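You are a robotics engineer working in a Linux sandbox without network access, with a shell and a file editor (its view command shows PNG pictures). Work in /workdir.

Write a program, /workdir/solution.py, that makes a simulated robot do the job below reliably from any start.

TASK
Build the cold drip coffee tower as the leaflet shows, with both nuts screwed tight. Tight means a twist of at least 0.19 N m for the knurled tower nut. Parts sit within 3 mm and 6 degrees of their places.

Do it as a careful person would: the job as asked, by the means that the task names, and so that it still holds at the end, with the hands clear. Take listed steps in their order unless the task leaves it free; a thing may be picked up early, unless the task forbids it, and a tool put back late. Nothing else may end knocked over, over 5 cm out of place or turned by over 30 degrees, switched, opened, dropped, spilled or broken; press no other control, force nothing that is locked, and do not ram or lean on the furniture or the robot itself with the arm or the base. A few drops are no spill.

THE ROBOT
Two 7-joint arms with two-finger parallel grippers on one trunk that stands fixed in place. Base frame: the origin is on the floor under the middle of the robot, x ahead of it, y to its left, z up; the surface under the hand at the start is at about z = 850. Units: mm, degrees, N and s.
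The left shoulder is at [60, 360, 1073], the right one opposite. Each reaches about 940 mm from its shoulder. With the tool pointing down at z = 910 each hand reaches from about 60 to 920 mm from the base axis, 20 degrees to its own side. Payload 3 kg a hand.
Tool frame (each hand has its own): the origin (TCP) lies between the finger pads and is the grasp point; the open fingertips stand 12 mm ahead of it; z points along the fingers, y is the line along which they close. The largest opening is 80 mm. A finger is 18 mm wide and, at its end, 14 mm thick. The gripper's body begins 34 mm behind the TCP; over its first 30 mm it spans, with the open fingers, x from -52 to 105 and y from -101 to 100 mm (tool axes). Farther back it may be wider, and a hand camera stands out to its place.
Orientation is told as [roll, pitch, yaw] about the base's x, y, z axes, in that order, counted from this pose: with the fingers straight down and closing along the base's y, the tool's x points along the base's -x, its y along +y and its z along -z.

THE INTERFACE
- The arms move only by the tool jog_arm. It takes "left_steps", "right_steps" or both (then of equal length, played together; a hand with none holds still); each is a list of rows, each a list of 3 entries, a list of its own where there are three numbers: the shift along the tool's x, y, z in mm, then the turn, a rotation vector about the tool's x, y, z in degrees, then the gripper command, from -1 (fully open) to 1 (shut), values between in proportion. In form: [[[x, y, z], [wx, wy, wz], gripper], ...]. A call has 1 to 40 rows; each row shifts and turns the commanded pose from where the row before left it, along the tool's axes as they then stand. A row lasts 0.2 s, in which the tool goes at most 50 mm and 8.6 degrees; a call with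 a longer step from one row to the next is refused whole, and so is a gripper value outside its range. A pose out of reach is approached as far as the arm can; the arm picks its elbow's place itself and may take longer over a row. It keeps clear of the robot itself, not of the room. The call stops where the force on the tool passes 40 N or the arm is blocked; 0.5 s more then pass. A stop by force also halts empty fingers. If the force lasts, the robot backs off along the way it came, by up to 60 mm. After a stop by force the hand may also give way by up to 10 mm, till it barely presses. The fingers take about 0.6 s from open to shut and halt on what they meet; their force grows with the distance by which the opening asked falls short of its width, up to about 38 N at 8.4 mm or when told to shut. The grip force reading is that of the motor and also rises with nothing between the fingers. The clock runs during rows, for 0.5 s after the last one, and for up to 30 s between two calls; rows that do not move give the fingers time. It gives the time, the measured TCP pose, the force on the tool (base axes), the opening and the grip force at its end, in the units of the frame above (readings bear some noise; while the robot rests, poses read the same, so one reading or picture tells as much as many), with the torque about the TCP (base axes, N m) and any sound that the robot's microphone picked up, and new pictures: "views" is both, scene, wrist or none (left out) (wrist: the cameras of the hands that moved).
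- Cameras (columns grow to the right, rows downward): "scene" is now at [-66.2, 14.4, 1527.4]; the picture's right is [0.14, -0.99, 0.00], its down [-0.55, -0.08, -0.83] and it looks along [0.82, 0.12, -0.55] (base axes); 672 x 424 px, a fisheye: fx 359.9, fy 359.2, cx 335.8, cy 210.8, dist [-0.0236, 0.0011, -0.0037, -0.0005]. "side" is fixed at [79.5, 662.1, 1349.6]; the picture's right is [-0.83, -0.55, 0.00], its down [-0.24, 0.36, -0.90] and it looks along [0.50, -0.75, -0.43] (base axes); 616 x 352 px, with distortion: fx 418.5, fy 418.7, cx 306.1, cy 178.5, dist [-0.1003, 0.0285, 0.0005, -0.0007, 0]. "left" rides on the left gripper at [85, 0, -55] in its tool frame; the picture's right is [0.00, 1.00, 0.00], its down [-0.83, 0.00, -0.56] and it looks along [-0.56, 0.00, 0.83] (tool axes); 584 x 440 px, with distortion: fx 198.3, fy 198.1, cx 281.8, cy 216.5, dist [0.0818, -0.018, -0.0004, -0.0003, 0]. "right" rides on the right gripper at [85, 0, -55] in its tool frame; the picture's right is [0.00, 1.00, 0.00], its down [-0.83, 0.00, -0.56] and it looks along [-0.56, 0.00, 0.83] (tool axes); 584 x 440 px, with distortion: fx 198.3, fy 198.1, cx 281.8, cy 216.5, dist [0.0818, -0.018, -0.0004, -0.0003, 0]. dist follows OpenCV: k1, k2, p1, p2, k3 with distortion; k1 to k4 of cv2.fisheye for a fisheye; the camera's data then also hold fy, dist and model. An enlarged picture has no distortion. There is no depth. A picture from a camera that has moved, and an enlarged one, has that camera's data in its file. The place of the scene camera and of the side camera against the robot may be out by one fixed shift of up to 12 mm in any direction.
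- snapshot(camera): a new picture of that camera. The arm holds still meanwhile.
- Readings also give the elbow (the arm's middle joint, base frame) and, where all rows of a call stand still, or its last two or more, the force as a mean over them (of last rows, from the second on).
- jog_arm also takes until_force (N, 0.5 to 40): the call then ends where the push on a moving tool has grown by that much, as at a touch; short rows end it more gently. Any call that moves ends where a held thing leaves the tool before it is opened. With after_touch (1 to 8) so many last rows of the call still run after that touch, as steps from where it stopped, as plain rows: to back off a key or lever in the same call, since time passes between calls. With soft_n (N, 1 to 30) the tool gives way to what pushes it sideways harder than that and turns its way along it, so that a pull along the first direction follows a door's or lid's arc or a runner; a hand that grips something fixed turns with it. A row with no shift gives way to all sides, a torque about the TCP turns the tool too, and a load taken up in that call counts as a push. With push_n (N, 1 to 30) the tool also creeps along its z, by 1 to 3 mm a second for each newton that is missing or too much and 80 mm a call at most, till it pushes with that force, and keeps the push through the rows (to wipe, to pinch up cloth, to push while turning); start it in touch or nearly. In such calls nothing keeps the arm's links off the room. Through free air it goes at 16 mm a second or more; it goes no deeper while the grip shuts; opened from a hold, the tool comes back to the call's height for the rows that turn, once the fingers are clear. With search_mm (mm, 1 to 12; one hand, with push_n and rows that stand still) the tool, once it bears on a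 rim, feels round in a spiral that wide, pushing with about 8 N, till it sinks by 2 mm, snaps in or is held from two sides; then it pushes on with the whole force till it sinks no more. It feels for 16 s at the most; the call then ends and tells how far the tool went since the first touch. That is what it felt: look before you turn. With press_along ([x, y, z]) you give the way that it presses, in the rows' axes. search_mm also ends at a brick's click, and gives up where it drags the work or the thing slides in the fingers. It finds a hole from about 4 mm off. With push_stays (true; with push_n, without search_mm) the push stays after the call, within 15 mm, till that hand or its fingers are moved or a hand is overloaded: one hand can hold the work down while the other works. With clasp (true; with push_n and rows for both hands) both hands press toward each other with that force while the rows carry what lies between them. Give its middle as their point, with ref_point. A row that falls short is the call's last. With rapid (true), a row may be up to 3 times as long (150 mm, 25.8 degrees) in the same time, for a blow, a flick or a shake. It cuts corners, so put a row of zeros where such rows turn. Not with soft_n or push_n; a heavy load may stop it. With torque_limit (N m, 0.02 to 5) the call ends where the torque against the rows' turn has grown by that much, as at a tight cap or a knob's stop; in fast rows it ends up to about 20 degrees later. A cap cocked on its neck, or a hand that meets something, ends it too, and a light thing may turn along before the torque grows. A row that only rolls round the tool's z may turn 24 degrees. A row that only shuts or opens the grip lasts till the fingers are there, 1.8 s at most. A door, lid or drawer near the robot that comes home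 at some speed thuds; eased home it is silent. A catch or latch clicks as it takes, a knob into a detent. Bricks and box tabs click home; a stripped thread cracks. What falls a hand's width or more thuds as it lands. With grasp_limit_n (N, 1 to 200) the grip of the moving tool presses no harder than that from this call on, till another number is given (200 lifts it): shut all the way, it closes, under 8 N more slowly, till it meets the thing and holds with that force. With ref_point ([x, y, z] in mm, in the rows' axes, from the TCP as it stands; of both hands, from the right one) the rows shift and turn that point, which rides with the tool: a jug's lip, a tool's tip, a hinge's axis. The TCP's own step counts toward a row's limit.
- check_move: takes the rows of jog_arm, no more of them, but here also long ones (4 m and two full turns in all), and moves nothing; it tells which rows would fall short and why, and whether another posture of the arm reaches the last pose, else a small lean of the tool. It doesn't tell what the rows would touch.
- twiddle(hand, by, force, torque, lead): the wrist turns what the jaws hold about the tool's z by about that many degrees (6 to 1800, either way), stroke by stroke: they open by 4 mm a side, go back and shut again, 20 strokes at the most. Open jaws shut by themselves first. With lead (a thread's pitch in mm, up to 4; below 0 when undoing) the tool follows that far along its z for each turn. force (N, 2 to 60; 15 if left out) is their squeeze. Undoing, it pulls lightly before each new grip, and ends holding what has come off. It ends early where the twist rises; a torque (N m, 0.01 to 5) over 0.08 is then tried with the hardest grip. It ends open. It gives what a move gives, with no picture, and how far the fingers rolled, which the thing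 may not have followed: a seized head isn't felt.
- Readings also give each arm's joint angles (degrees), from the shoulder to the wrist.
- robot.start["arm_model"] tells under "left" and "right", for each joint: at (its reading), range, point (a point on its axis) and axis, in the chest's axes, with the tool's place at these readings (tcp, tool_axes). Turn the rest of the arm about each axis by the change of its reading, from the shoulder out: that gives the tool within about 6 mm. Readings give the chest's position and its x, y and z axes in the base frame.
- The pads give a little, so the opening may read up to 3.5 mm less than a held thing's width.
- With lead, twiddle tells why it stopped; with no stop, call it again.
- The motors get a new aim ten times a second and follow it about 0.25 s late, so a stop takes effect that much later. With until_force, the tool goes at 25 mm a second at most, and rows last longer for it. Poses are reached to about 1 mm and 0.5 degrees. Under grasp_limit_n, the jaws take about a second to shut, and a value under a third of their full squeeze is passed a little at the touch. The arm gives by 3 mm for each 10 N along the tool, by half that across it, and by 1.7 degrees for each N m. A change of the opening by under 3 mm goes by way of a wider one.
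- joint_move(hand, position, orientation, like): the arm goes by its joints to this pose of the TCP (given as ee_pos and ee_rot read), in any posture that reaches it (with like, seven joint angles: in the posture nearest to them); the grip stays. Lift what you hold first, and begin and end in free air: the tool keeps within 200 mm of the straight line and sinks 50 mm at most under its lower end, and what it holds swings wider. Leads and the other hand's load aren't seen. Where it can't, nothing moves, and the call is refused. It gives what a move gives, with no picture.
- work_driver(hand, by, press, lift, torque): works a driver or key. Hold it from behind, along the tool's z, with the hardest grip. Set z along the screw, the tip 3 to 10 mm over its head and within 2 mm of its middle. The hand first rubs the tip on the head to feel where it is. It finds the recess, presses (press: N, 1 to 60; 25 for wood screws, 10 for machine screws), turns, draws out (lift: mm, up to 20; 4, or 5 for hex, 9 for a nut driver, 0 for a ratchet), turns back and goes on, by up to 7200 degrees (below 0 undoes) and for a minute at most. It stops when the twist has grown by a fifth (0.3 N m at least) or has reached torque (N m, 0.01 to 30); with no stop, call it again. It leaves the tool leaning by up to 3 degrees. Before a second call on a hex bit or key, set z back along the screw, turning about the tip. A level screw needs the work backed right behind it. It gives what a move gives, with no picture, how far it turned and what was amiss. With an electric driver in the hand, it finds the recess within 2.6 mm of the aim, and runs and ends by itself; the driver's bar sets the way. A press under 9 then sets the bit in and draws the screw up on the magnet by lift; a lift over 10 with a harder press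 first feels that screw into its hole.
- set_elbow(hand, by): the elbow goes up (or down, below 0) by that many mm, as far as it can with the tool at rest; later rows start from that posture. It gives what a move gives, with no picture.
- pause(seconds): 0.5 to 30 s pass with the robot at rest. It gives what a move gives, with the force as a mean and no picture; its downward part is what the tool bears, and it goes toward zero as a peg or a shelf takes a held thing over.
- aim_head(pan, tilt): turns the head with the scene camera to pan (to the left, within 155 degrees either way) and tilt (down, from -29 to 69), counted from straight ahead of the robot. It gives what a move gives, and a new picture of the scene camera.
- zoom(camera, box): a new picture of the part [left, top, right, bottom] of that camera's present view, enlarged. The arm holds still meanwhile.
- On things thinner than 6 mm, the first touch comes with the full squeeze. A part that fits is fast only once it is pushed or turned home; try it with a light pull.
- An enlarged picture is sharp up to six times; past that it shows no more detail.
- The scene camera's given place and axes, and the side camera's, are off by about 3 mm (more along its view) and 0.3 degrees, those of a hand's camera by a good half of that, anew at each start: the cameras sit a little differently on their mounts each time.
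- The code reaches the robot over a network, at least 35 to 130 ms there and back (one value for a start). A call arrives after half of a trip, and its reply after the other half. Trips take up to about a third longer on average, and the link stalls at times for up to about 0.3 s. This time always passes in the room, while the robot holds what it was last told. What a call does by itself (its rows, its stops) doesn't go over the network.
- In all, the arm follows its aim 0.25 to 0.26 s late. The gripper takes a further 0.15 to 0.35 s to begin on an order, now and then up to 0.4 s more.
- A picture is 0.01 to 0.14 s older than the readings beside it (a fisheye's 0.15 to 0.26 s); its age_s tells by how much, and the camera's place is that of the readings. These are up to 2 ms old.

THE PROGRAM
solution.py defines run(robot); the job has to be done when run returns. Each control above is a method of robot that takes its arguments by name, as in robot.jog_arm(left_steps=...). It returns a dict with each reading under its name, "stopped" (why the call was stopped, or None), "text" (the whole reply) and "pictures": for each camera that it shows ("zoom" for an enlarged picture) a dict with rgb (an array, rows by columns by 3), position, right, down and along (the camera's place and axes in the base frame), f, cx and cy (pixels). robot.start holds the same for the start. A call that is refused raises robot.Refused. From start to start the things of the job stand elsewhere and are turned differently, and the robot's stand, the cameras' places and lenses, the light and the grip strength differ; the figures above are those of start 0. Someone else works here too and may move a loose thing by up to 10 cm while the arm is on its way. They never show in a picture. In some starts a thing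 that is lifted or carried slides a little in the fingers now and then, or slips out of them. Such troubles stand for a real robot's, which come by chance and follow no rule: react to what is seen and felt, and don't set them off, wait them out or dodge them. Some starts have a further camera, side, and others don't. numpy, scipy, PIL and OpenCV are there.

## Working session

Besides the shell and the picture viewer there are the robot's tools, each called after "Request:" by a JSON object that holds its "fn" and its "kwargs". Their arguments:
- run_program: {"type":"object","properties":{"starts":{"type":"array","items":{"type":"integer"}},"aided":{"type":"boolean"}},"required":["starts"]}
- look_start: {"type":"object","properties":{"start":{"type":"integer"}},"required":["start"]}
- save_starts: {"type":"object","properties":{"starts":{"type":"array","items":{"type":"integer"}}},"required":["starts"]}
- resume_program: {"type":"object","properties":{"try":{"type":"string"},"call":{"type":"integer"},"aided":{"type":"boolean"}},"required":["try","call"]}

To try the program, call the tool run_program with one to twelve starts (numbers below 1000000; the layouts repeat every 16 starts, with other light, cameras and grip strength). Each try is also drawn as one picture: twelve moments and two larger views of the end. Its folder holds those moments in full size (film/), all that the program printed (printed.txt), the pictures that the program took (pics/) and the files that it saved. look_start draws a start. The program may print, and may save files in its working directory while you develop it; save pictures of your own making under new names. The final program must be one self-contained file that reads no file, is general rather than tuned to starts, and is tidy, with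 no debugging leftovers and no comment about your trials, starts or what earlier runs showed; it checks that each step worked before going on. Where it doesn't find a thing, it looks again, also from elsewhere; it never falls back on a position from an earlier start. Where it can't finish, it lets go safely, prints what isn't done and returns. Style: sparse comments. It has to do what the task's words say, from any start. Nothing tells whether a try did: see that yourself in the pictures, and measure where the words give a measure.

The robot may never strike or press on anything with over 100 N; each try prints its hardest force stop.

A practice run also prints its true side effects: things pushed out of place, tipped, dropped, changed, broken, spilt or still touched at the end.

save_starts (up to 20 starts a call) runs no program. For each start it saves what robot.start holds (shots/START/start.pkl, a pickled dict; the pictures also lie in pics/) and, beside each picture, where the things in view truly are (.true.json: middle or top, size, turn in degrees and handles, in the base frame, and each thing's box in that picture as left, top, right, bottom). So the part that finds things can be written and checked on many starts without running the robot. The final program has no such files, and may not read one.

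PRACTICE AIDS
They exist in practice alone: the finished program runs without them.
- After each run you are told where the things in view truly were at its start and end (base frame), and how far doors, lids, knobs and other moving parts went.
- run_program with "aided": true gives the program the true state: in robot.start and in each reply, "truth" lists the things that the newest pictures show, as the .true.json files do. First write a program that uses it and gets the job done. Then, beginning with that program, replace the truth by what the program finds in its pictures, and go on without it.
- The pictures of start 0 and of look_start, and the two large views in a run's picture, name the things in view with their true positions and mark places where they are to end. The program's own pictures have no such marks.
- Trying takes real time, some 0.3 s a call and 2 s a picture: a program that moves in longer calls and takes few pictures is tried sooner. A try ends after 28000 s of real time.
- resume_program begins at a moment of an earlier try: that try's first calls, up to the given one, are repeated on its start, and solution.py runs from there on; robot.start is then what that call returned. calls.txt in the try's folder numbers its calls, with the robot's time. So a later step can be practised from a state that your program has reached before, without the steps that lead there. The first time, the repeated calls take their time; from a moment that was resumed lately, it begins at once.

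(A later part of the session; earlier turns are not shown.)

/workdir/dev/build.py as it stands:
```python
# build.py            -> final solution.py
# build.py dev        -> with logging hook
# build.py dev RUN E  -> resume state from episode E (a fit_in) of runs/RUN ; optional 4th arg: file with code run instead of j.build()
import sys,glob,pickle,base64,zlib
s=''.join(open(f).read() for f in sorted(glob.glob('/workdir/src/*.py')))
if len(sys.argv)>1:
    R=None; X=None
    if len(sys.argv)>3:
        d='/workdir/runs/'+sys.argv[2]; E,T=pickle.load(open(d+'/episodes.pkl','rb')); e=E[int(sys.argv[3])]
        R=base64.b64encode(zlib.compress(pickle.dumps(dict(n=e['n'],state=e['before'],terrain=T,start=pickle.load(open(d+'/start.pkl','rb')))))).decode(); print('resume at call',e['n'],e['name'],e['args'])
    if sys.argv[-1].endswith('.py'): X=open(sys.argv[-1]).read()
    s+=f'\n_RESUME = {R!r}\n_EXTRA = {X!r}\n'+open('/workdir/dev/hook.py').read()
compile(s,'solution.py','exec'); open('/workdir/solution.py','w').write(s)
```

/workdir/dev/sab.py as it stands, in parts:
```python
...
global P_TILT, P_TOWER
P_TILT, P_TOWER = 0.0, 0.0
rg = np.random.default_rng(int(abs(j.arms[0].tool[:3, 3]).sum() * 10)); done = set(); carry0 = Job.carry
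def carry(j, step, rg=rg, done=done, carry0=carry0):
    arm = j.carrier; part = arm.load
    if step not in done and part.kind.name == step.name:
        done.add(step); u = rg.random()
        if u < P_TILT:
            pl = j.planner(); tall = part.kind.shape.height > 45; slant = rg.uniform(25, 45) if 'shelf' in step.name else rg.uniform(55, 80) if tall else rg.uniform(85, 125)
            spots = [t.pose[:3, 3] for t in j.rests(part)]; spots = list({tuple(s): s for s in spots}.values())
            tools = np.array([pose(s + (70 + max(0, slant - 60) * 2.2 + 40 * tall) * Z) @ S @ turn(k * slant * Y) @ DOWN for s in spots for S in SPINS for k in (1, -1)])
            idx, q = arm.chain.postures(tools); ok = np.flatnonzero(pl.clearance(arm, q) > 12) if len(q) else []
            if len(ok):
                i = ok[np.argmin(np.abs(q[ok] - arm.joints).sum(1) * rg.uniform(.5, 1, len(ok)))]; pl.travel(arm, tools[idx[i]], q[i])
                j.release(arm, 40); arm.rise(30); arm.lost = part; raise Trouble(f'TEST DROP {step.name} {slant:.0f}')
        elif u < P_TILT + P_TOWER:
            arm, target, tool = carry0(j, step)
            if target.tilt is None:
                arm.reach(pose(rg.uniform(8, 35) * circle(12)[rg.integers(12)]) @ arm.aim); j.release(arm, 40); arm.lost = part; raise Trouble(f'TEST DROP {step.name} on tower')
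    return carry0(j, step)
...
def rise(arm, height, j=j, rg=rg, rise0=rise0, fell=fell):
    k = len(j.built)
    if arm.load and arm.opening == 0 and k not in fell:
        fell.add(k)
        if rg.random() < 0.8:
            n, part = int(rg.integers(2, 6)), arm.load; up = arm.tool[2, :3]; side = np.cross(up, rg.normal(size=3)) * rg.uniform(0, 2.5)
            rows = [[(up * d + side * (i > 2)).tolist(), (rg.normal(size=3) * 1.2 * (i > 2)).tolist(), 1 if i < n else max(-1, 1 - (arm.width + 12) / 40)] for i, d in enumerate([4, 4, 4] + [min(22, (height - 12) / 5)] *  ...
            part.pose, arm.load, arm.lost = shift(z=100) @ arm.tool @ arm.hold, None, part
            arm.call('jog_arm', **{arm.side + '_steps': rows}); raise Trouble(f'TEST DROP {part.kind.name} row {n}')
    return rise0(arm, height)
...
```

View /workdir/pics/s.png

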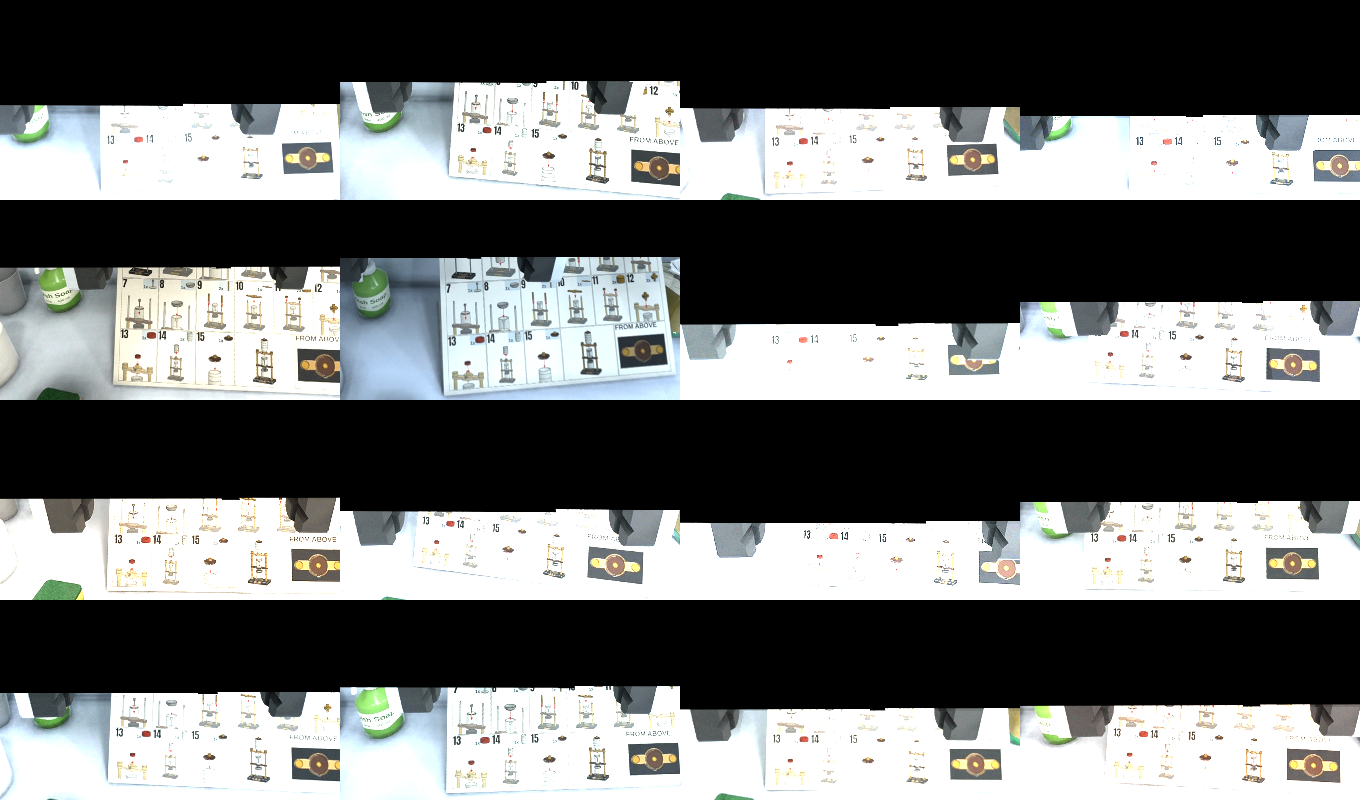

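```bash
cd /workdir && for f in runs/0{19,20,23,27,28,32}_*/log.txt; do awk -v f=$(basename $(dirname $f)) '/ \. (jog_a|joint|pause|twid)/{ if ($0 ~ / w /) {prev2=prev; prev=last; last=$0}} /< pick .*True/{t0=$2; n0=$1} /! fit_in.*slipped/{ s=last; gsub(/ +/," ",s); sub(/ F .* w /," w ",s); print f, $6, $7, "dt", $2-t0, "calls", $1-n0, substr(s,1,110)}' $f; done
```

```text
019_start4 spreader slipped dt 2.5 calls 1  337 443.9 . jog_a r 9 [699.3, -22.2, 985.0] [-0.2, -15.0, 135.1] w 0.1 stopped in row 9 (right hand): the hel
019_start4 pale shelf dt 2.9 calls 1  435 573.1 . jog_a l 8 [476.1, 264.7, 985.2] [-0.1, 0.2, -60.0] w 0.1 stopped in row 8 (left hand): the held t
019_start5 spreader slipped dt 6 calls 3  341 483.3 . joint l 0 [494.5, -106.9, 1155.8] [-0.2, 0.3, -43.6] w 0.2 stopped (left hand): the held thing le
020_start10 column slipped dt 2.5 calls 1  418 525.6 . jog_a l 8 [744.5, 190.3, 1072.4] [0.0, -14.9, -105.1] w 0.2 stopped in row 8 (left hand): the hel
020_start7 nut slipped dt 1.7 calls 1  524 1071.2 . jog_a r 5 [604.0, -40.9, 1144.7] [-0.9, 0.7, 86.8] w 0.0 stopped in row 5 (right hand): the held
020_start9 column slipped dt 2.2 calls 1  422 560.1 . jog_a l 8 [745.4, 141.9, 1053.7] [-0.1, -14.9, -104.9] w 0.1 stopped in row 8 (left hand): the he
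027_start55 grounds glass dt 3.5 calls 2  280 367.2 . joint l 0 [498.1, 44.0, 1046.5] [0.1, -0.4, -135.1] w 0.1 stopped (left hand): the held thing lef
027_start63 valve slipped dt 2.4 calls 1  590 1139.2 . jog_a r 9 [599.9, -336.2, 990.4] [-25.3, 16.7, -161.2] w 0.0 stopped in row 9 (right hand): the 
027_start64 column slipped dt 2.2 calls 1  144 218.0 . jog_a r 8 [696.9, 88.4, 1062.8] [0.3, -60.0, 104.7] w 0.0 
028_start107 carafe slipped dt 2.6 calls 1  85 109.0 . jog_a r 8 [509.7, -96.8, 1048.5] [0.1, -0.2, 45.1] w 0.1 stopped in row 8 (right hand): the held t
028_start97 bung slipped dt 2.4 calls 1  600 1056.1 . jog_a l 9 [568.0, 359.0, 988.1] [-0.1, 0.1, -119.9] w 0.0 
028_start99 pale shelf dt 3 calls 1  451 588.5 . jog_a l 8 [572.7, 165.1, 986.4] [0.3, -0.1, -90.0] w 0.0 stopped in row 8 (left hand): the held t
032_start208 funnel slipped dt 2.8 calls 1  163 282.1 . jog_a r 9 [696.2, -23.0, 992.1] [-0.2, 19.8, 84.9] w 0.0 stopped in row 9 (right hand): the held 
032_start218 tank slipped dt 3 calls 1  668 1196.2 . jog_a r 8 [709.9, -288.8, 1060.0] [0.0, 0.1, 30.1] w 0.0 stopped in row 8 (right hand): the held
032_start222 nut slipped dt 2.4 calls 1  530 838.7 . jog_a l 9 [829.7, 276.6, 994.3] [0.1, -15.1, -30.1] w 0.1 
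032_start222 lid slipped dt 5.5 calls 3  684 1221.5 . joint r 0 [668.6, -4.5, 1255.3] [0.3, 15.1, 178.2] w 0.1 stopped (right hand): the held thing le
```

```bash
cd /workdir && sed -e 's/P_TILT, P_TOWER = 0.0, 0.0/P_TILT, P_TOWER = 0.0, 0.3/; s/rg.uniform(8, 35)/rg.uniform(0, 55)/; s/if rg.random() < 0.8/if rg.random() < 0/' dev/sab.py > dev/sab2.py && python3 dev/build.py dev dev/sab2.py
```

```text
(no output)
```

Request:
{"fn": "run_program", "kwargs": {"starts": [1,3,4,6,7,12,13,15], "aided": true}}

```text
start 1: the program ran to its end; ended at 2014 s after 1270 calls; force stops 0; side effects: none; picture: runs/033_start1/film.png
truly, at the start (base frame, mm): tower base middle [627.0, 26.0, 979.0], turned 4.0 degrees; glass carafe middle [747.0, -223.0, 886.0], turned -150.0 degrees; carafe funnel middle [418.0, -57.0, 858.0], turned 19.0 degrees; brass column middle [645.0, 290.0, 908.0], turned -90.0 degrees; brass column middle [645.0, 240.0, 908.0], turned -90.0 degrees; brass column middle [645.0, 190.0, 908.0], turned -90.0 degrees; brass column middle [645.0, 140.0, 908.0], turned -90.0 degrees; dark shelf middle [565.0, 215.0, 873.0], turned -90.0 degrees; pale shelf middle [475.0, 215.0, 873.0], turned -90.0 degrees; grounds glass middle [473.0, -324.0, 894.0], turned -167.0 degrees; filter disc middle [740.0, -99.0, 874.0], turned -155.0 degrees; drip spreader middle [418.0, 38.0, 858.0], turned 6.0 degrees; drip valve middle [398.0, -189.0, 882.0], turned 39.0 degrees; tank bung middle [568.0, 359.0, 856.0], turned 97.0 degrees; water tank middle [639.0, -85.0, 896.0], turned 61.0 degrees; tank lid middle [648.0, -361.0, 870.0], turned -145.0 degrees
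truly, at the end (base frame, mm): tower base middle [627.0, 26.0, 979.0], turned 4.0 degrees; glass carafe middle [628.0, 26.0, 910.0], turned -146.0 degrees; carafe funnel middle [628.0, 26.0, 947.0], turned 117.0 degrees; brass column middle [566.0, 21.0, 1034.0], turned 120.0 degrees; brass column middle [689.0, 31.0, 924.0], turned -101.0 degrees; brass column middle [565.0, 21.0, 924.0], turned -71.0 degrees; brass column middle [689.0, 30.0, 1034.0], turned -101.0 degrees; dark shelf middle [628.0, 26.0, 979.0], turned -176.0 degrees; pale shelf middle [628.0, 26.0, 1089.0], turned 4.0 degrees; grounds glass middle [628.0, 26.0, 1010.0], turned -133.0 degrees; filter disc middle [627.0, 27.0, 1012.0], turned -18.0 degrees; drip spreader middle [628.0, 26.0, 1047.0], turned 10.0 degrees; drip valve middle [627.0, 18.0, 1094.0], turned 0.0 degrees; tank bung middle [627.0, 26.0, 1110.0], turned -98.0 degrees; water tank middle [627.0, 27.0, 1150.0], turned -119.0 degrees; tank lid middle [626.0, 27.0, 1202.0], turned -93.0 degrees
TEST DROP funnel on tower; trying again
TEST DROP column on tower; trying again
TEST DROP filter on tower; trying again
the hand met something on its way to the column; trying again
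the hand met something on its way to the column; trying again
the hand met something on its way to the column; trying again
the hand met something on its way to the column; trying again
the hand met something on its way to the column; trying again
the hand met something on its way to the column; trying again
the hand met something on its way to the column; trying again
the hand met something on its way to the column; trying again
the hand met something on its way to the column; trying again
the hand met something on its way to the column; trying again
the hand met something on its way to the column; trying again
the hand met something on its way to the column; trying again
the hand met something on its way to the column; trying again
the hand met something on its way to the column; trying again
TEST DROP valve on tower; trying again
TEST DROP bung on tower; trying again
TEST DROP tank on tower; trying again
the hand met something on its way to the tank; trying again
the hand met something on its way to the tank; trying again
the hand met something on its way to the tank; trying again
the hand met something on its way to the tank; trying again
the hand met something on its way to the tank; trying again
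the hand met something on its way to the tank; trying again
the hand met something on its way to the tank; trying again
the hand met something on its way to the tank; trying again
the hand met something on its way to the tank; trying again
built 17 calls 1270 t 2014 pics 444 cpu 541 real 2311 mem ['519', '227']

start 3: the program ran to its end; ended at 1589 s after 1027 calls; force stops 0; side effects: none; picture: runs/033_start3/film.png
truly, at the start (base frame, mm): tower base middle [620.0, -63.0, 979.0], turned -1.0 degrees; glass carafe middle [774.0, -4.0, 886.0], turned -17.0 degrees; carafe funnel middle [809.0, -114.0, 858.0], turned -121.0 degrees; brass column middle [745.0, 240.0, 908.0], turned -90.0 degrees; brass column middle [745.0, 190.0, 908.0], turned -90.0 degrees; brass column middle [745.0, 140.0, 908.0], turned -90.0 degrees; brass column middle [745.0, 90.0, 908.0], turned -90.0 degrees; dark shelf middle [665.0, 165.0, 873.0], turned -90.0 degrees; pale shelf middle [575.0, 165.0, 873.0], turned -90.0 degrees; grounds glass middle [664.0, -334.0, 894.0], turned 61.0 degrees; filter disc middle [577.0, -345.0, 882.0], turned 88.0 degrees; drip spreader middle [595.0, -174.0, 863.0], turned 0.0 degrees; drip valve middle [465.0, -278.0, 875.0], turned -123.0 degrees; tank bung middle [520.0, 299.0, 856.0], turned -153.0 degrees; water tank middle [858.0, -287.0, 896.0], turned -176.0 degrees; tank lid middle [637.0, -431.0, 864.0], turned 164.0 degrees
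truly, at the end (base frame, mm): tower base middle [620.0, -63.0, 979.0], turned -1.0 degrees; glass carafe middle [620.0, -63.0, 910.0], turned -4.0 degrees; carafe funnel middle [620.0, -63.0, 947.0], turned -79.0 degrees; brass column middle [558.0, -62.0, 924.0], turned -121.0 degrees; brass column middle [683.0, -65.0, 1034.0], turned -47.0 degrees; brass column middle [558.0, -62.0, 1034.0], turned -122.0 degrees; brass column middle [682.0, -65.0, 924.0], turned -35.0 degrees; dark shelf middle [620.0, -64.0, 979.0], turned 179.0 degrees; pale shelf middle [621.0, -64.0, 1089.0], turned 179.0 degrees; grounds glass middle [620.0, -65.0, 1010.0], turned 35.0 degrees; filter disc middle [620.0, -65.0, 1012.0], turned 117.0 degrees; drip spreader middle [620.0, -64.0, 1047.0], turned -68.0 degrees; drip valve middle [621.0, -71.0, 1094.0], turned 0.0 degrees; tank bung middle [621.0, -63.0, 1110.0], turned 174.0 degrees; water tank middle [621.0, -63.0, 1150.0], turned -148.0 degrees; tank lid middle [621.0, -63.0, 1202.0], turned -167.0 degrees
TEST DROP funnel on tower; trying again
TEST DROP grounds glass on tower; trying again
TEST DROP spreader on tower; trying again
the left arm cannot go there: it found no way there; nothing moved; trying again
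TEST DROP valve on tower; trying again
built 17 calls 1026 t 1589 pics 327 cpu 468 real 2054 mem ['502', '209']

start 4: the program ran to its end; ended at 983 s after 781 calls; force stops 0; side effects: none; picture: runs/033_start4/film.png
truly, at the start (base frame, mm): tower base middle [513.0, 20.0, 979.0], turned 99.0 degrees; glass carafe middle [678.0, 102.0, 886.0], turned 89.0 degrees; carafe funnel middle [355.0, -7.0, 858.0], turned -153.0 degrees; brass column middle [645.0, 340.0, 908.0], turned -90.0 degrees; brass column middle [645.0, 290.0, 908.0], turned -90.0 degrees; brass column middle [645.0, 240.0, 908.0], turned -90.0 degrees; brass column middle [645.0, 190.0, 908.0], turned -90.0 degrees; dark shelf middle [565.0, 265.0, 873.0], turned -90.0 degrees; pale shelf middle [475.0, 265.0, 873.0], turned -90.0 degrees; grounds glass middle [448.0, -186.0, 894.0], turned -155.0 degrees; filter disc middle [402.0, -284.0, 882.0], turned 120.0 degrees; drip spreader middle [699.0, -21.0, 858.0], turned -159.0 degrees; drip valve middle [398.0, -99.0, 882.0], turned 90.0 degrees; tank bung middle [458.0, 477.0, 856.0], turned 147.0 degrees; water tank middle [768.0, -210.0, 896.0], turned 63.0 degrees; tank lid middle [640.0, -330.0, 864.0], turned 12.0 degrees
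truly, at the end (base frame, mm): tower base middle [513.0, 20.0, 979.0], turned 99.0 degrees; glass carafe middle [513.0, 19.0, 910.0], turned 54.0 degrees; carafe funnel middle [513.0, 20.0, 947.0], turned -158.0 degrees; brass column middle [503.0, 81.0, 924.0], turned 175.0 degrees; brass column middle [523.0, -41.0, 924.0], turned -165.0 degrees; brass column middle [503.0, 81.0, 1034.0], turned -111.0 degrees; brass column middle [523.0, -42.0, 1034.0], turned -115.0 degrees; dark shelf middle [512.0, 20.0, 979.0], turned -81.0 degrees; pale shelf middle [513.0, 20.0, 1089.0], turned -81.0 degrees; grounds glass middle [513.0, 20.0, 1010.0], turned -19.0 degrees; filter disc middle [512.0, 20.0, 1012.0], turned 172.0 degrees; drip spreader middle [513.0, 20.0, 1047.0], turned -78.0 degrees; drip valve middle [520.0, 22.0, 1094.0], turned 100.0 degrees; tank bung middle [512.0, 20.0, 1110.0], turned 123.0 degrees; water tank middle [512.0, 21.0, 1150.0], turned 87.0 degrees; tank lid middle [512.0, 21.0, 1202.0], turned 59.0 degrees
TEST DROP grounds glass on tower; trying again
TEST DROP bung on tower; trying again
the lid slipped out of the fingers; trying again
TEST DROP lid on tower; trying again
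built 17 calls 781 t 983 pics 232 cpu 155 real 1128 mem ['494', '227']

start 6: the program ran to its end; ended at 520 s after 406 calls; force stops 0; side effects: none; picture: runs/033_start6/film.png
truly, at the start (base frame, mm): tower base middle [648.0, -10.0, 979.0], turned -178.0 degrees; glass carafe middle [848.0, 114.0, 886.0], turned 85.0 degrees; carafe funnel middle [705.0, -182.0, 866.0], turned -55.0 degrees; brass column middle [743.0, 285.0, 908.0], turned -92.0 degrees; brass column middle [742.0, 235.0, 908.0], turned -92.0 degrees; brass column middle [740.0, 185.0, 908.0], turned -92.0 degrees; brass column middle [738.0, 135.0, 908.0], turned -92.0 degrees; dark shelf middle [661.0, 212.0, 873.0], turned -92.0 degrees; pale shelf middle [571.0, 215.0, 873.0], turned -92.0 degrees; grounds glass middle [704.0, -307.0, 894.0], turned 112.0 degrees; filter disc middle [828.0, -86.0, 874.0], turned -29.0 degrees; drip spreader middle [586.0, -115.0, 862.0], turned 100.0 degrees; drip valve middle [477.0, -329.0, 869.0], turned 80.0 degrees; tank bung middle [482.0, -52.0, 856.0], turned -89.0 degrees; water tank middle [859.0, -315.0, 896.0], turned 45.0 degrees; tank lid middle [588.0, -205.0, 871.0], turned 31.0 degrees
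truly, at the end (base frame, mm): tower base middle [648.0, -10.0, 979.0], turned -178.0 degrees; glass carafe middle [648.0, -10.0, 913.0], turned 27.0 degrees; carafe funnel middle [705.0, -182.0, 866.0], turned -55.0 degrees; brass column middle [743.0, 285.0, 908.0], turned -92.0 degrees; brass column middle [742.0, 235.0, 908.0], turned -92.0 degrees; brass column middle [740.0, 185.0, 908.0], turned -92.0 degrees; brass column middle [738.0, 135.0, 908.0], turned -92.0 degrees; dark shelf middle [661.0, 212.0, 873.0], turned -92.0 degrees; pale shelf middle [571.0, 215.0, 873.0], turned -92.0 degrees; grounds glass middle [704.0, -307.0, 894.0], turned 112.0 degrees; filter disc middle [828.0, -86.0, 874.0], turned -29.0 degrees; drip spreader middle [586.0, -115.0, 862.0], turned 100.0 degrees; drip valve middle [477.0, -329.0, 869.0], turned 80.0 degrees; tank bung middle [482.0, -52.0, 856.0], turned -89.0 degrees; water tank middle [859.0, -315.0, 896.0], turned 45.0 degrees; tank lid middle [588.0, -205.0, 871.0], turned 31.0 degrees
TEST DROP carafe on tower; trying again
STOPPED the carafe could not be built in
built 0 calls 405 t 520 pics 290 cpu 324 real 1051 mem ['515', '216']

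start 7: the program ran to its end; ended at 1388 s after 921 calls; force stops 0; side effects: none; picture: runs/033_start7/film.png
truly, at the start (base frame, mm): tower base middle [612.0, 26.0, 979.0], turned -86.0 degrees; glass carafe middle [868.0, -90.0, 886.0], turned 142.0 degrees; carafe funnel middle [616.0, -154.0, 866.0], turned 61.0 degrees; brass column middle [695.0, 340.0, 908.0], turned -90.0 degrees; brass column middle [695.0, 290.0, 908.0], turned -90.0 degrees; brass column middle [695.0, 240.0, 908.0], turned -90.0 degrees; brass column middle [695.0, 190.0, 908.0], turned -90.0 degrees; dark shelf middle [615.0, 265.0, 873.0], turned -90.0 degrees; pale shelf middle [525.0, 265.0, 873.0], turned -90.0 degrees; grounds glass middle [499.0, 41.0, 886.0], turned 139.0 degrees; filter disc middle [419.0, -13.0, 874.0], turned -147.0 degrees; drip spreader middle [483.0, -195.0, 866.0], turned -135.0 degrees; drip valve middle [527.0, -286.0, 882.0], turned 150.0 degrees; tank bung middle [806.0, 178.0, 856.0], turned -140.0 degrees; water tank middle [705.0, -288.0, 904.0], turned -36.0 degrees; tank lid middle [764.0, -9.0, 863.0], turned -140.0 degrees
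truly, at the end (base frame, mm): tower base middle [612.0, 26.0, 979.0], turned -86.0 degrees; glass carafe middle [612.0, 25.0, 910.0], turned 131.0 degrees; carafe funnel middle [613.0, 26.0, 947.0], turned 35.0 degrees; brass column middle [608.0, 87.0, 1034.0], turned -80.0 degrees; brass column middle [616.0, -36.0, 1034.0], turned -101.0 degrees; brass column middle [616.0, -36.0, 924.0], turned -7.0 degrees; brass column middle [608.0, 88.0, 924.0], turned -100.0 degrees; dark shelf middle [612.0, 26.0, 979.0], turned -86.0 degrees; pale shelf middle [612.0, 25.0, 1089.0], turned -87.0 degrees; grounds glass middle [612.0, 25.0, 1010.0], turned 157.0 degrees; filter disc middle [611.0, 25.0, 1012.0], turned -158.0 degrees; drip spreader middle [612.0, 26.0, 1047.0], turned -132.0 degrees; drip valve middle [605.0, 25.0, 1094.0], turned -86.0 degrees; tank bung middle [613.0, 26.0, 1110.0], turned -166.0 degrees; water tank middle [613.0, 26.0, 1150.0], turned -2.0 degrees; tank lid middle [614.0, 26.0, 1202.0], turned -61.0 degrees
TEST DROP column on tower; trying again
TEST DROP dark shelf on tower; trying again
TEST DROP column on tower; trying again
the hand met something on its way to the column; trying again
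TEST DROP pale shelf on tower; trying again
built 17 calls 921 t 1388 pics 275 cpu 186 real 1484 mem ['495', '231']

start 12: the program ran to its end; ended at 1052 s after 805 calls; force stops 0; side effects: none; picture: runs/033_start12/film.png
truly, at the start (base frame, mm): tower base middle [478.0, -8.0, 979.0], turned -93.0 degrees; glass carafe middle [685.0, -69.0, 886.0], turned 161.0 degrees; carafe funnel middle [664.0, -172.0, 866.0], turned 122.0 degrees; brass column middle [695.0, 301.0, 908.0], turned -90.0 degrees; brass column middle [695.0, 251.0, 908.0], turned -90.0 degrees; brass column middle [695.0, 201.0, 908.0], turned -90.0 degrees; brass column middle [695.0, 151.0, 908.0], turned -90.0 degrees; dark shelf middle [615.0, 226.0, 873.0], turned -90.0 degrees; pale shelf middle [525.0, 227.0, 873.0], turned -90.0 degrees; grounds glass middle [839.0, -197.0, 886.0], turned 6.0 degrees; filter disc middle [679.0, -380.0, 874.0], turned 117.0 degrees; drip spreader middle [560.0, -201.0, 866.0], turned -155.0 degrees; drip valve middle [448.0, -300.0, 880.0], turned -178.0 degrees; tank bung middle [764.0, -37.0, 856.0], turned 43.0 degrees; water tank middle [653.0, -273.0, 904.0], turned -136.0 degrees; tank lid middle [541.0, -318.0, 871.0], turned -91.0 degrees
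truly, at the end (base frame, mm): tower base middle [477.0, -8.0, 979.0], turned -93.0 degrees; glass carafe middle [478.0, -9.0, 910.0], turned 173.0 degrees; carafe funnel middle [478.0, -8.0, 947.0], turned 134.0 degrees; brass column middle [480.0, 53.0, 924.0], turned 177.0 degrees; brass column middle [475.0, -70.0, 1034.0], turned -138.0 degrees; brass column middle [480.0, 54.0, 1034.0], turned 29.0 degrees; brass column middle [474.0, -70.0, 924.0], turned -48.0 degrees; dark shelf middle [478.0, -8.0, 979.0], turned 87.0 degrees; pale shelf middle [478.0, -8.0, 1089.0], turned 87.0 degrees; grounds glass middle [478.0, -8.0, 1010.0], turned 62.0 degrees; filter disc middle [478.0, -8.0, 1012.0], turned -171.0 degrees; drip spreader middle [479.0, -8.0, 1047.0], turned -71.0 degrees; drip valve middle [470.0, -8.0, 1094.0], turned -92.0 degrees; tank bung middle [478.0, -8.0, 1110.0], turned 56.0 degrees; water tank middle [477.0, -7.0, 1150.0], turned -109.0 degrees; tank lid middle [478.0, -7.0, 1202.0], turned -64.0 degrees
TEST DROP column on tower; trying again
TEST DROP grounds glass on tower; trying again
TEST DROP spreader on tower; trying again
TEST DROP nut on tower; trying again
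built 17 calls 805 t 1052 pics 266 cpu 214 real 1228 mem ['479', '235']

start 13: the program ran to its end; ended at 2220 s after 1364 calls; force stops 0; side effects: drip tank broken; drip column3 was dropped, not set down; drip nut1 was dropped, not set down; drip column0 was dropped, not set down; drip valve was dropped, not set down; picture: runs/033_start13/film.png
truly, at the start (base frame, mm): tower base middle [630.0, 38.0, 979.0], turned -151.0 degrees; glass carafe middle [369.0, -57.0, 886.0], turned -92.0 degrees; carafe funnel middle [543.0, -213.0, 866.0], turned -173.0 degrees; brass column middle [637.0, 335.0, 908.0], turned -91.0 degrees; brass column middle [636.0, 285.0, 908.0], turned -91.0 degrees; brass column middle [635.0, 235.0, 908.0], turned -91.0 degrees; brass column middle [633.0, 185.0, 908.0], turned -91.0 degrees; dark shelf middle [555.0, 262.0, 873.0], turned -91.0 degrees; pale shelf middle [465.0, 264.0, 873.0], turned -91.0 degrees; grounds glass middle [746.0, -280.0, 886.0], turned 156.0 degrees; filter disc middle [391.0, 68.0, 874.0], turned 127.0 degrees; drip spreader middle [632.0, -99.0, 866.0], turned -3.0 degrees; drip valve middle [462.0, -119.0, 882.0], turned -148.0 degrees; tank bung middle [476.0, -45.0, 856.0], turned 94.0 degrees; water tank middle [713.0, -186.0, 898.0], turned -27.0 degrees; tank lid middle [510.0, -311.0, 870.0], turned -23.0 degrees
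truly, at the end (base frame, mm): tower base middle [632.0, 36.0, 979.0], turned -154.0 degrees; glass carafe middle [632.0, 36.0, 910.0], turned -111.0 degrees; carafe funnel middle [632.0, 36.0, 947.0], turned 117.0 degrees; brass column middle [576.0, 9.0, 924.0], turned -174.0 degrees; brass column middle [688.0, 64.0, 924.0], turned -110.0 degrees; brass column middle [577.0, 9.0, 1034.0], turned -110.0 degrees; brass column middle [688.0, 64.0, 1034.0], turned 95.0 degrees; dark shelf middle [633.0, 37.0, 979.0], turned -154.0 degrees; pale shelf middle [633.0, 37.0, 1089.0], turned -154.0 degrees; grounds glass middle [632.0, 37.0, 1010.0], turned 154.0 degrees; filter disc middle [633.0, 36.0, 1012.0], turned 109.0 degrees; drip spreader middle [632.0, 36.0, 1047.0], turned -22.0 degrees; drip valve middle [630.0, 43.0, 1094.0], turned -153.0 degrees; tank bung middle [633.0, 36.0, 1110.0], turned 91.0 degrees; water tank middle [8041.0, -11224.0, -60036.0], turned 56.0 degrees; tank lid middle [510.0, -311.0, 870.0], turned -24.0 degrees
TEST DROP funnel on tower; trying again
TEST DROP column on tower; trying again
TEST DROP column on tower; trying again
TEST DROP column on tower; trying again
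TEST DROP nut on tower; trying again
TEST DROP valve on tower; trying again
TEST DROP tank on tower; trying again
STOPPED the tank could not be built in
built 15 calls 1364 t 2220 pics 547 cpu 713 real 2558 mem ['502', '232']

start 15: the program ran to its end; ended at 1468 s after 1030 calls; force stops 0; side effects: drip shelf high on the floor; drip column1 was dropped, not set down; drip glass was dropped, not set down; drip column0 was dropped, not set down; drip column3 was dropped, not set down; drip carafe was dropped, not set down; picture: runs/033_start15/film.png
truly, at the start (base frame, mm): tower base middle [610.0, 83.0, 979.0], turned 180.0 degrees; glass carafe middle [772.0, -188.0, 886.0], turned -116.0 degrees; carafe funnel middle [468.0, 28.0, 858.0], turned -174.0 degrees; brass column middle [695.0, 340.0, 908.0], turned -90.0 degrees; brass column middle [695.0, 290.0, 908.0], turned -90.0 degrees; brass column middle [695.0, 240.0, 908.0], turned -90.0 degrees; brass column middle [695.0, 190.0, 908.0], turned -90.0 degrees; dark shelf middle [615.0, 265.0, 873.0], turned -90.0 degrees; pale shelf middle [525.0, 265.0, 873.0], turned -90.0 degrees; grounds glass middle [776.0, -41.0, 886.0], turned 115.0 degrees; filter disc middle [505.0, -206.0, 882.0], turned -89.0 degrees; drip spreader middle [799.0, -294.0, 858.0], turned 10.0 degrees; drip valve middle [608.0, -318.0, 865.0], turned -111.0 degrees; tank bung middle [681.0, -14.0, 856.0], turned 23.0 degrees; water tank middle [622.0, -238.0, 904.0], turned 157.0 degrees; tank lid middle [616.0, -111.0, 871.0], turned -104.0 degrees
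truly, at the end (base frame, mm): tower base middle [611.0, 86.0, 979.0], turned -178.0 degrees; glass carafe middle [611.0, 87.0, 910.0], turned -113.0 degrees; carafe funnel middle [612.0, 86.0, 947.0], turned -157.0 degrees; brass column middle [550.0, 84.0, 924.0], turned -85.0 degrees; brass column middle [673.0, 89.0, 1034.0], turned -88.0 degrees; brass column middle [673.0, 88.0, 924.0], turned -12.0 degrees; brass column middle [550.0, 84.0, 1034.0], turned 174.0 degrees; dark shelf middle [612.0, 86.0, 979.0], turned -178.0 degrees; pale shelf middle [361.0, 17.0, 5.0], turned 115.0 degrees; grounds glass middle [611.0, 87.0, 1010.0], turned -121.0 degrees; filter disc middle [610.0, 87.0, 1012.0], turned -93.0 degrees; drip spreader middle [612.0, 86.0, 1047.0], turned 27.0 degrees; drip valve middle [608.0, -318.0, 865.0], turned -111.0 degrees; tank bung middle [681.0, -17.0, 856.0], turned 19.0 degrees; water tank middle [622.0, -238.0, 904.0], turned 157.0 degrees; tank lid middle [616.0, -111.0, 871.0], turned -104.0 degrees
TEST DROP carafe on tower; trying again
TEST DROP column on tower; trying again
TEST DROP column on tower; trying again
TEST DROP grounds glass on tower; trying again
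TEST DROP filter on tower; trying again
TEST DROP column on tower; trying again
TEST DROP column on tower; trying again
there is no free way for the left arm; trying again
TEST DROP pale shelf on tower; trying again
STOPPED the pale shelf could not be built in
built 10 calls 1030 t 1468 pics 465 cpu 364 real 1689 mem ['509', '215']
```

```bash
cd /workdir; W=170 dev/lg 033_start1 | awk '/TEST DROP filter/{f=1} f' | grep -v -E "refit|! pick" | head -42; W=170 dev/lg 033_start6 | head -20
```

```text
 399 587.6 ! fit_in Trouble('TEST DROP filter on tower')
 409 602.1 < inspect False [0.3 0.7 138.] lean 0.0 yaw 0.0 TE [-72.6 277.4 -141.5] tilt 108 yaw 179.0
 409 602.1 < search_tower 
 417 644.9 < search_near 
 464 720.6 < search_near 
 475 736.4 < search_near 
 475 736.4 < search_all 
 475 736.4 > fit_in E142 ('step' 6 'filter')
 475 736.4 < choose_grip left part [550. 281.8 879.9] lean 107.2 yaw -79.6 grasp [-10.6 -1.2 49.5] lean 120.0 yaw -173.6 tool [559.1 331.4 875.5] lean 132.8 yaw -100.4 q 
 477 740.7 < observe True d[-0.08 0.29 0.64] r[-1.58 0.14 -0.54] [550. 282.1 880.5] lean 108.8 yaw -81.3 TE [0.6 -0.9 -1.6] tilt 108 yaw 179.0
 479 743.9 < observe True d[-0.12 -0.93 -1.9] r[0.36 0.03 0.22] [549.8 281.2 878.6] lean 108.4 yaw -81.0 TE [0.8 -0. 0.1] tilt 108 yaw 179.0
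 515 789.6 < inspect True [-0.3 1. 138.] lean 0.0 yaw 0.0 TE [-0.3 0.4 -0.5] tilt 0 yaw -18.0
 515 789.6 > fit_in E156 ('step' 7 'spreader')
 515 789.6 < choose_grip right part [417.6 37.6 850.1] lean 0.0 yaw -0.0 grasp [0. 0. 19.2] lean 180.0 yaw -135.0 tool [417.6 37.6 869.3] lean 180.0 yaw -135.0 q [48. 7. 
 519 798.1 < observe True d[0.19 -0.07 0.41] r[0.02 -0.07 0.] [417.8 37.6 850.5] lean 0.1 yaw -0.0 TE [0.2 0.4 -0.5] tilt 0 yaw 6.0
 521 802.0 < observe True d[-0.05 -0.03 0.25] r[-0.03 0.04 0.] [417.7 37.5 850.7] lean 0.0 yaw -0.0 TE [0.3 0.5 -0.7] tilt 0 yaw 6.0
 544 827.5 < inspect True [0.5 0.7 189.8] lean 0.0 yaw -0.0 TE [0.2 0.5 -0.5] tilt 0 yaw 10.0
 544 827.5 > fit_in E170 ('step' 8 'column')
 544 827.5 < choose_grip left part [644.5 139.6 857.9] lean 0.0 yaw -0.0 grasp [-0.4 0.7 97.9] lean 165.0 yaw 120.0 tool [644.1 140.3 955.8] lean 165.0 yaw 120.0 q [15. 7
 548 834.2 < observe True d[0.95 -0.04 -0.65] r[0.02 0.02 0.] [645.4 139.6 857.3] lean 0.0 yaw -0.0 TE [-0.5 0.4 0.7] tilt 0 yaw -90.0
 550 837.4 < observe True d[-0.09 0.14 0.27] r[-0.01 -0. 0.] [645.3 139.7 857.6] lean 0.0 yaw -0.0 TE [-0.4 0.2 0.4] tilt 0 yaw -90.0
 581 865.6 < inspect True [62.1 -0.4 134.3] lean 0.0 yaw 0.0 TE [-0.6 -0. 0.8] tilt 0 yaw -101.0
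 581 865.6 > fit_in E184 ('step' 9 'column')
 581 865.6 < choose_grip right part [810.3 -228.1 856.] lean 89.4 yaw 123.2 grasp [-7. 0. 45.] lean 90.0 yaw 179.9 tool [792.7 -186.7 863.5] lean 179.4 yaw -67.0 q [13. 4
 586 877.7 < observe True d[-0.66 0.45 0.31] r[-0.28 -0.25 -0.25] [809.6 -227.6 856.3] lean 89.8 yaw 108.3 TE [0.7 -0.5 0.5] tilt 90 yaw -157.0
 588 881.0 ! fit_in Trouble('the hand met something on its way to the column')
 588 881.0 > fit_in E189 ('step' 9 'column')
 588 881.0 < choose_grip right part [809.6 -227.6 856.3] lean 89.8 yaw 108.3 grasp [-7. -0. 45.] lean 90.0 yaw 0.0 tool [792.2 -186.2 863.5] lean 179.8 yaw 112.8 q [13. 4
 591 891.1 < observe True d[0.57 -0.77 0.04] r[-0.04 -0.02 -0.09] [810.2 -228.4 856.4] lean 89.8 yaw 107.4 TE [0.1 0.3 0.5] tilt 90 yaw -157.0
 593 894.4 ! fit_in Trouble('the hand met something on its way to the column')
 593 894.4 > fit_in E194 ('step' 9 'column')
 593 894.4 < choose_grip right part [810.2 -228.4 856.4] lean 89.8 yaw 107.4 grasp [-9.4 -0. 70.5] lean 60.0 yaw -180.0 tool [783. -163.4 866.] lean 149.8 yaw 112.7 q [2.
 595 900.8 < observe True d[-0.08 0.18 -0.04] r[0.04 0.02 0.16] [810.1 -228.2 856.3] lean 89.8 yaw 108.4 TE [0.3 0.2 0.5] tilt 90 yaw -157.0
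 597 902.8 ! fit_in Trouble('the hand met something on its way to the column')
 597 902.8 > fit_in E199 ('step' 9 'column')
 597 902.8 < choose_grip right part [810.1 -228.2 856.3] lean 89.8 yaw 108.4 grasp [-7. -0. 45.] lean 90.0 yaw -180.0 tool [792.7 -186.8 863.5] lean 179.8 yaw -67.2 q [13
 599 912.2 < observe True d[-0.05 0.45 0.3] r[-0.29 -0.2 -0.1] [810.1 -227.8 856.6] lean 90.1 yaw -26.7 TE [0.3 -0.3 0.5] tilt 90 yaw -157.0
 601 915.6 ! fit_in Trouble('the hand met something on its way to the column')
 601 915.6 > fit_in E204 ('step' 9 'column')
 601 915.6 < choose_grip right part [810.1 -227.8 856.6] lean 90.1 yaw -26.7 grasp [-8.4 -0. 12.8] lean 105.0 yaw 0.1 tool [805.1 -216. 865.] lean 164.9 yaw 112.7 q [19. 
 604 926.0 < observe True d[0.09 -0.21 0.28] r[-0.29 -0.12 -0.02] [810.2 -228. 856.9] lean 90.4 yaw -55.3 TE [0.2 -0.1 0.5] tilt 90 yaw -157.0
 606 929.3 ! fit_in Trouble('the hand met something on its way to the column')
 74 72.6 > fit_in E6 ('step' 0 'carafe')
 74 72.6 < choose_grip left part [848.5 113.9 851.] lean 0.0 yaw 0.0 grasp [-1.8 1.1 72.1] lean 135.0 yaw -30.0 tool [846.7 115. 923.1] lean 135.0 yaw -30.0 q [-17. 40. 3
 78 111.3 < observe True d[-0.83 0.12 -0.91] r[0.03 -0.03 -0.] [847.7 114. 850.1] lean 0.0 yaw 0.0 TE [0.3 -0. -0.1] tilt 0 yaw 85.0
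 80 114.6 < observe True d[-0. 0.03 0.13] r[0.03 -0.03 0.] [847.7 114.1 850.2] lean 0.1 yaw 0.0 TE [0.4 -0. -0.2] tilt 0 yaw 85.0
 83 121.7 REFUSED joint_move it found no way there; nothing moved
 87 131.4 < refit_hold d[-0.4 -0.25 0.02] r[0.16 -0.29 0.04] TE [-0.6 0.2 -0.4] tilt 0 yaw 27.0
 88 131.4 < refit_tower True d[0. -0.36 0.02] r[-0.06 -0. -0.01] [648.3 -10. 849.5] lean 0.0 yaw -177.8
 90 134.0 ! fit_in Trouble('TEST DROP carafe on tower')
 100 150.2 < refit_tower True d[0.1 0.51 0.18] r[0.03 -0.03 -0.05] [648.4 -9.5 849.7] lean 0.0 yaw -177.9
 100 150.2 < inspect False [-4.5 -3.6 27.8] lean 8.4 yaw -0.3 TE [-0.7 -0.9 -0.1] tilt 8 yaw 27.0
 100 150.2 < search_tower 
 107 169.5 < search_near 
 147 194.2 < search_all 
 166 237.4 < search_sink 
 203 262.9 < search_all 
 223 305.3 < search_sink 
 264 333.8 < search_all 
 284 377.4 < search_sink 
 324 401.6 < search_all 
 343 443.2 < search_sink 
```

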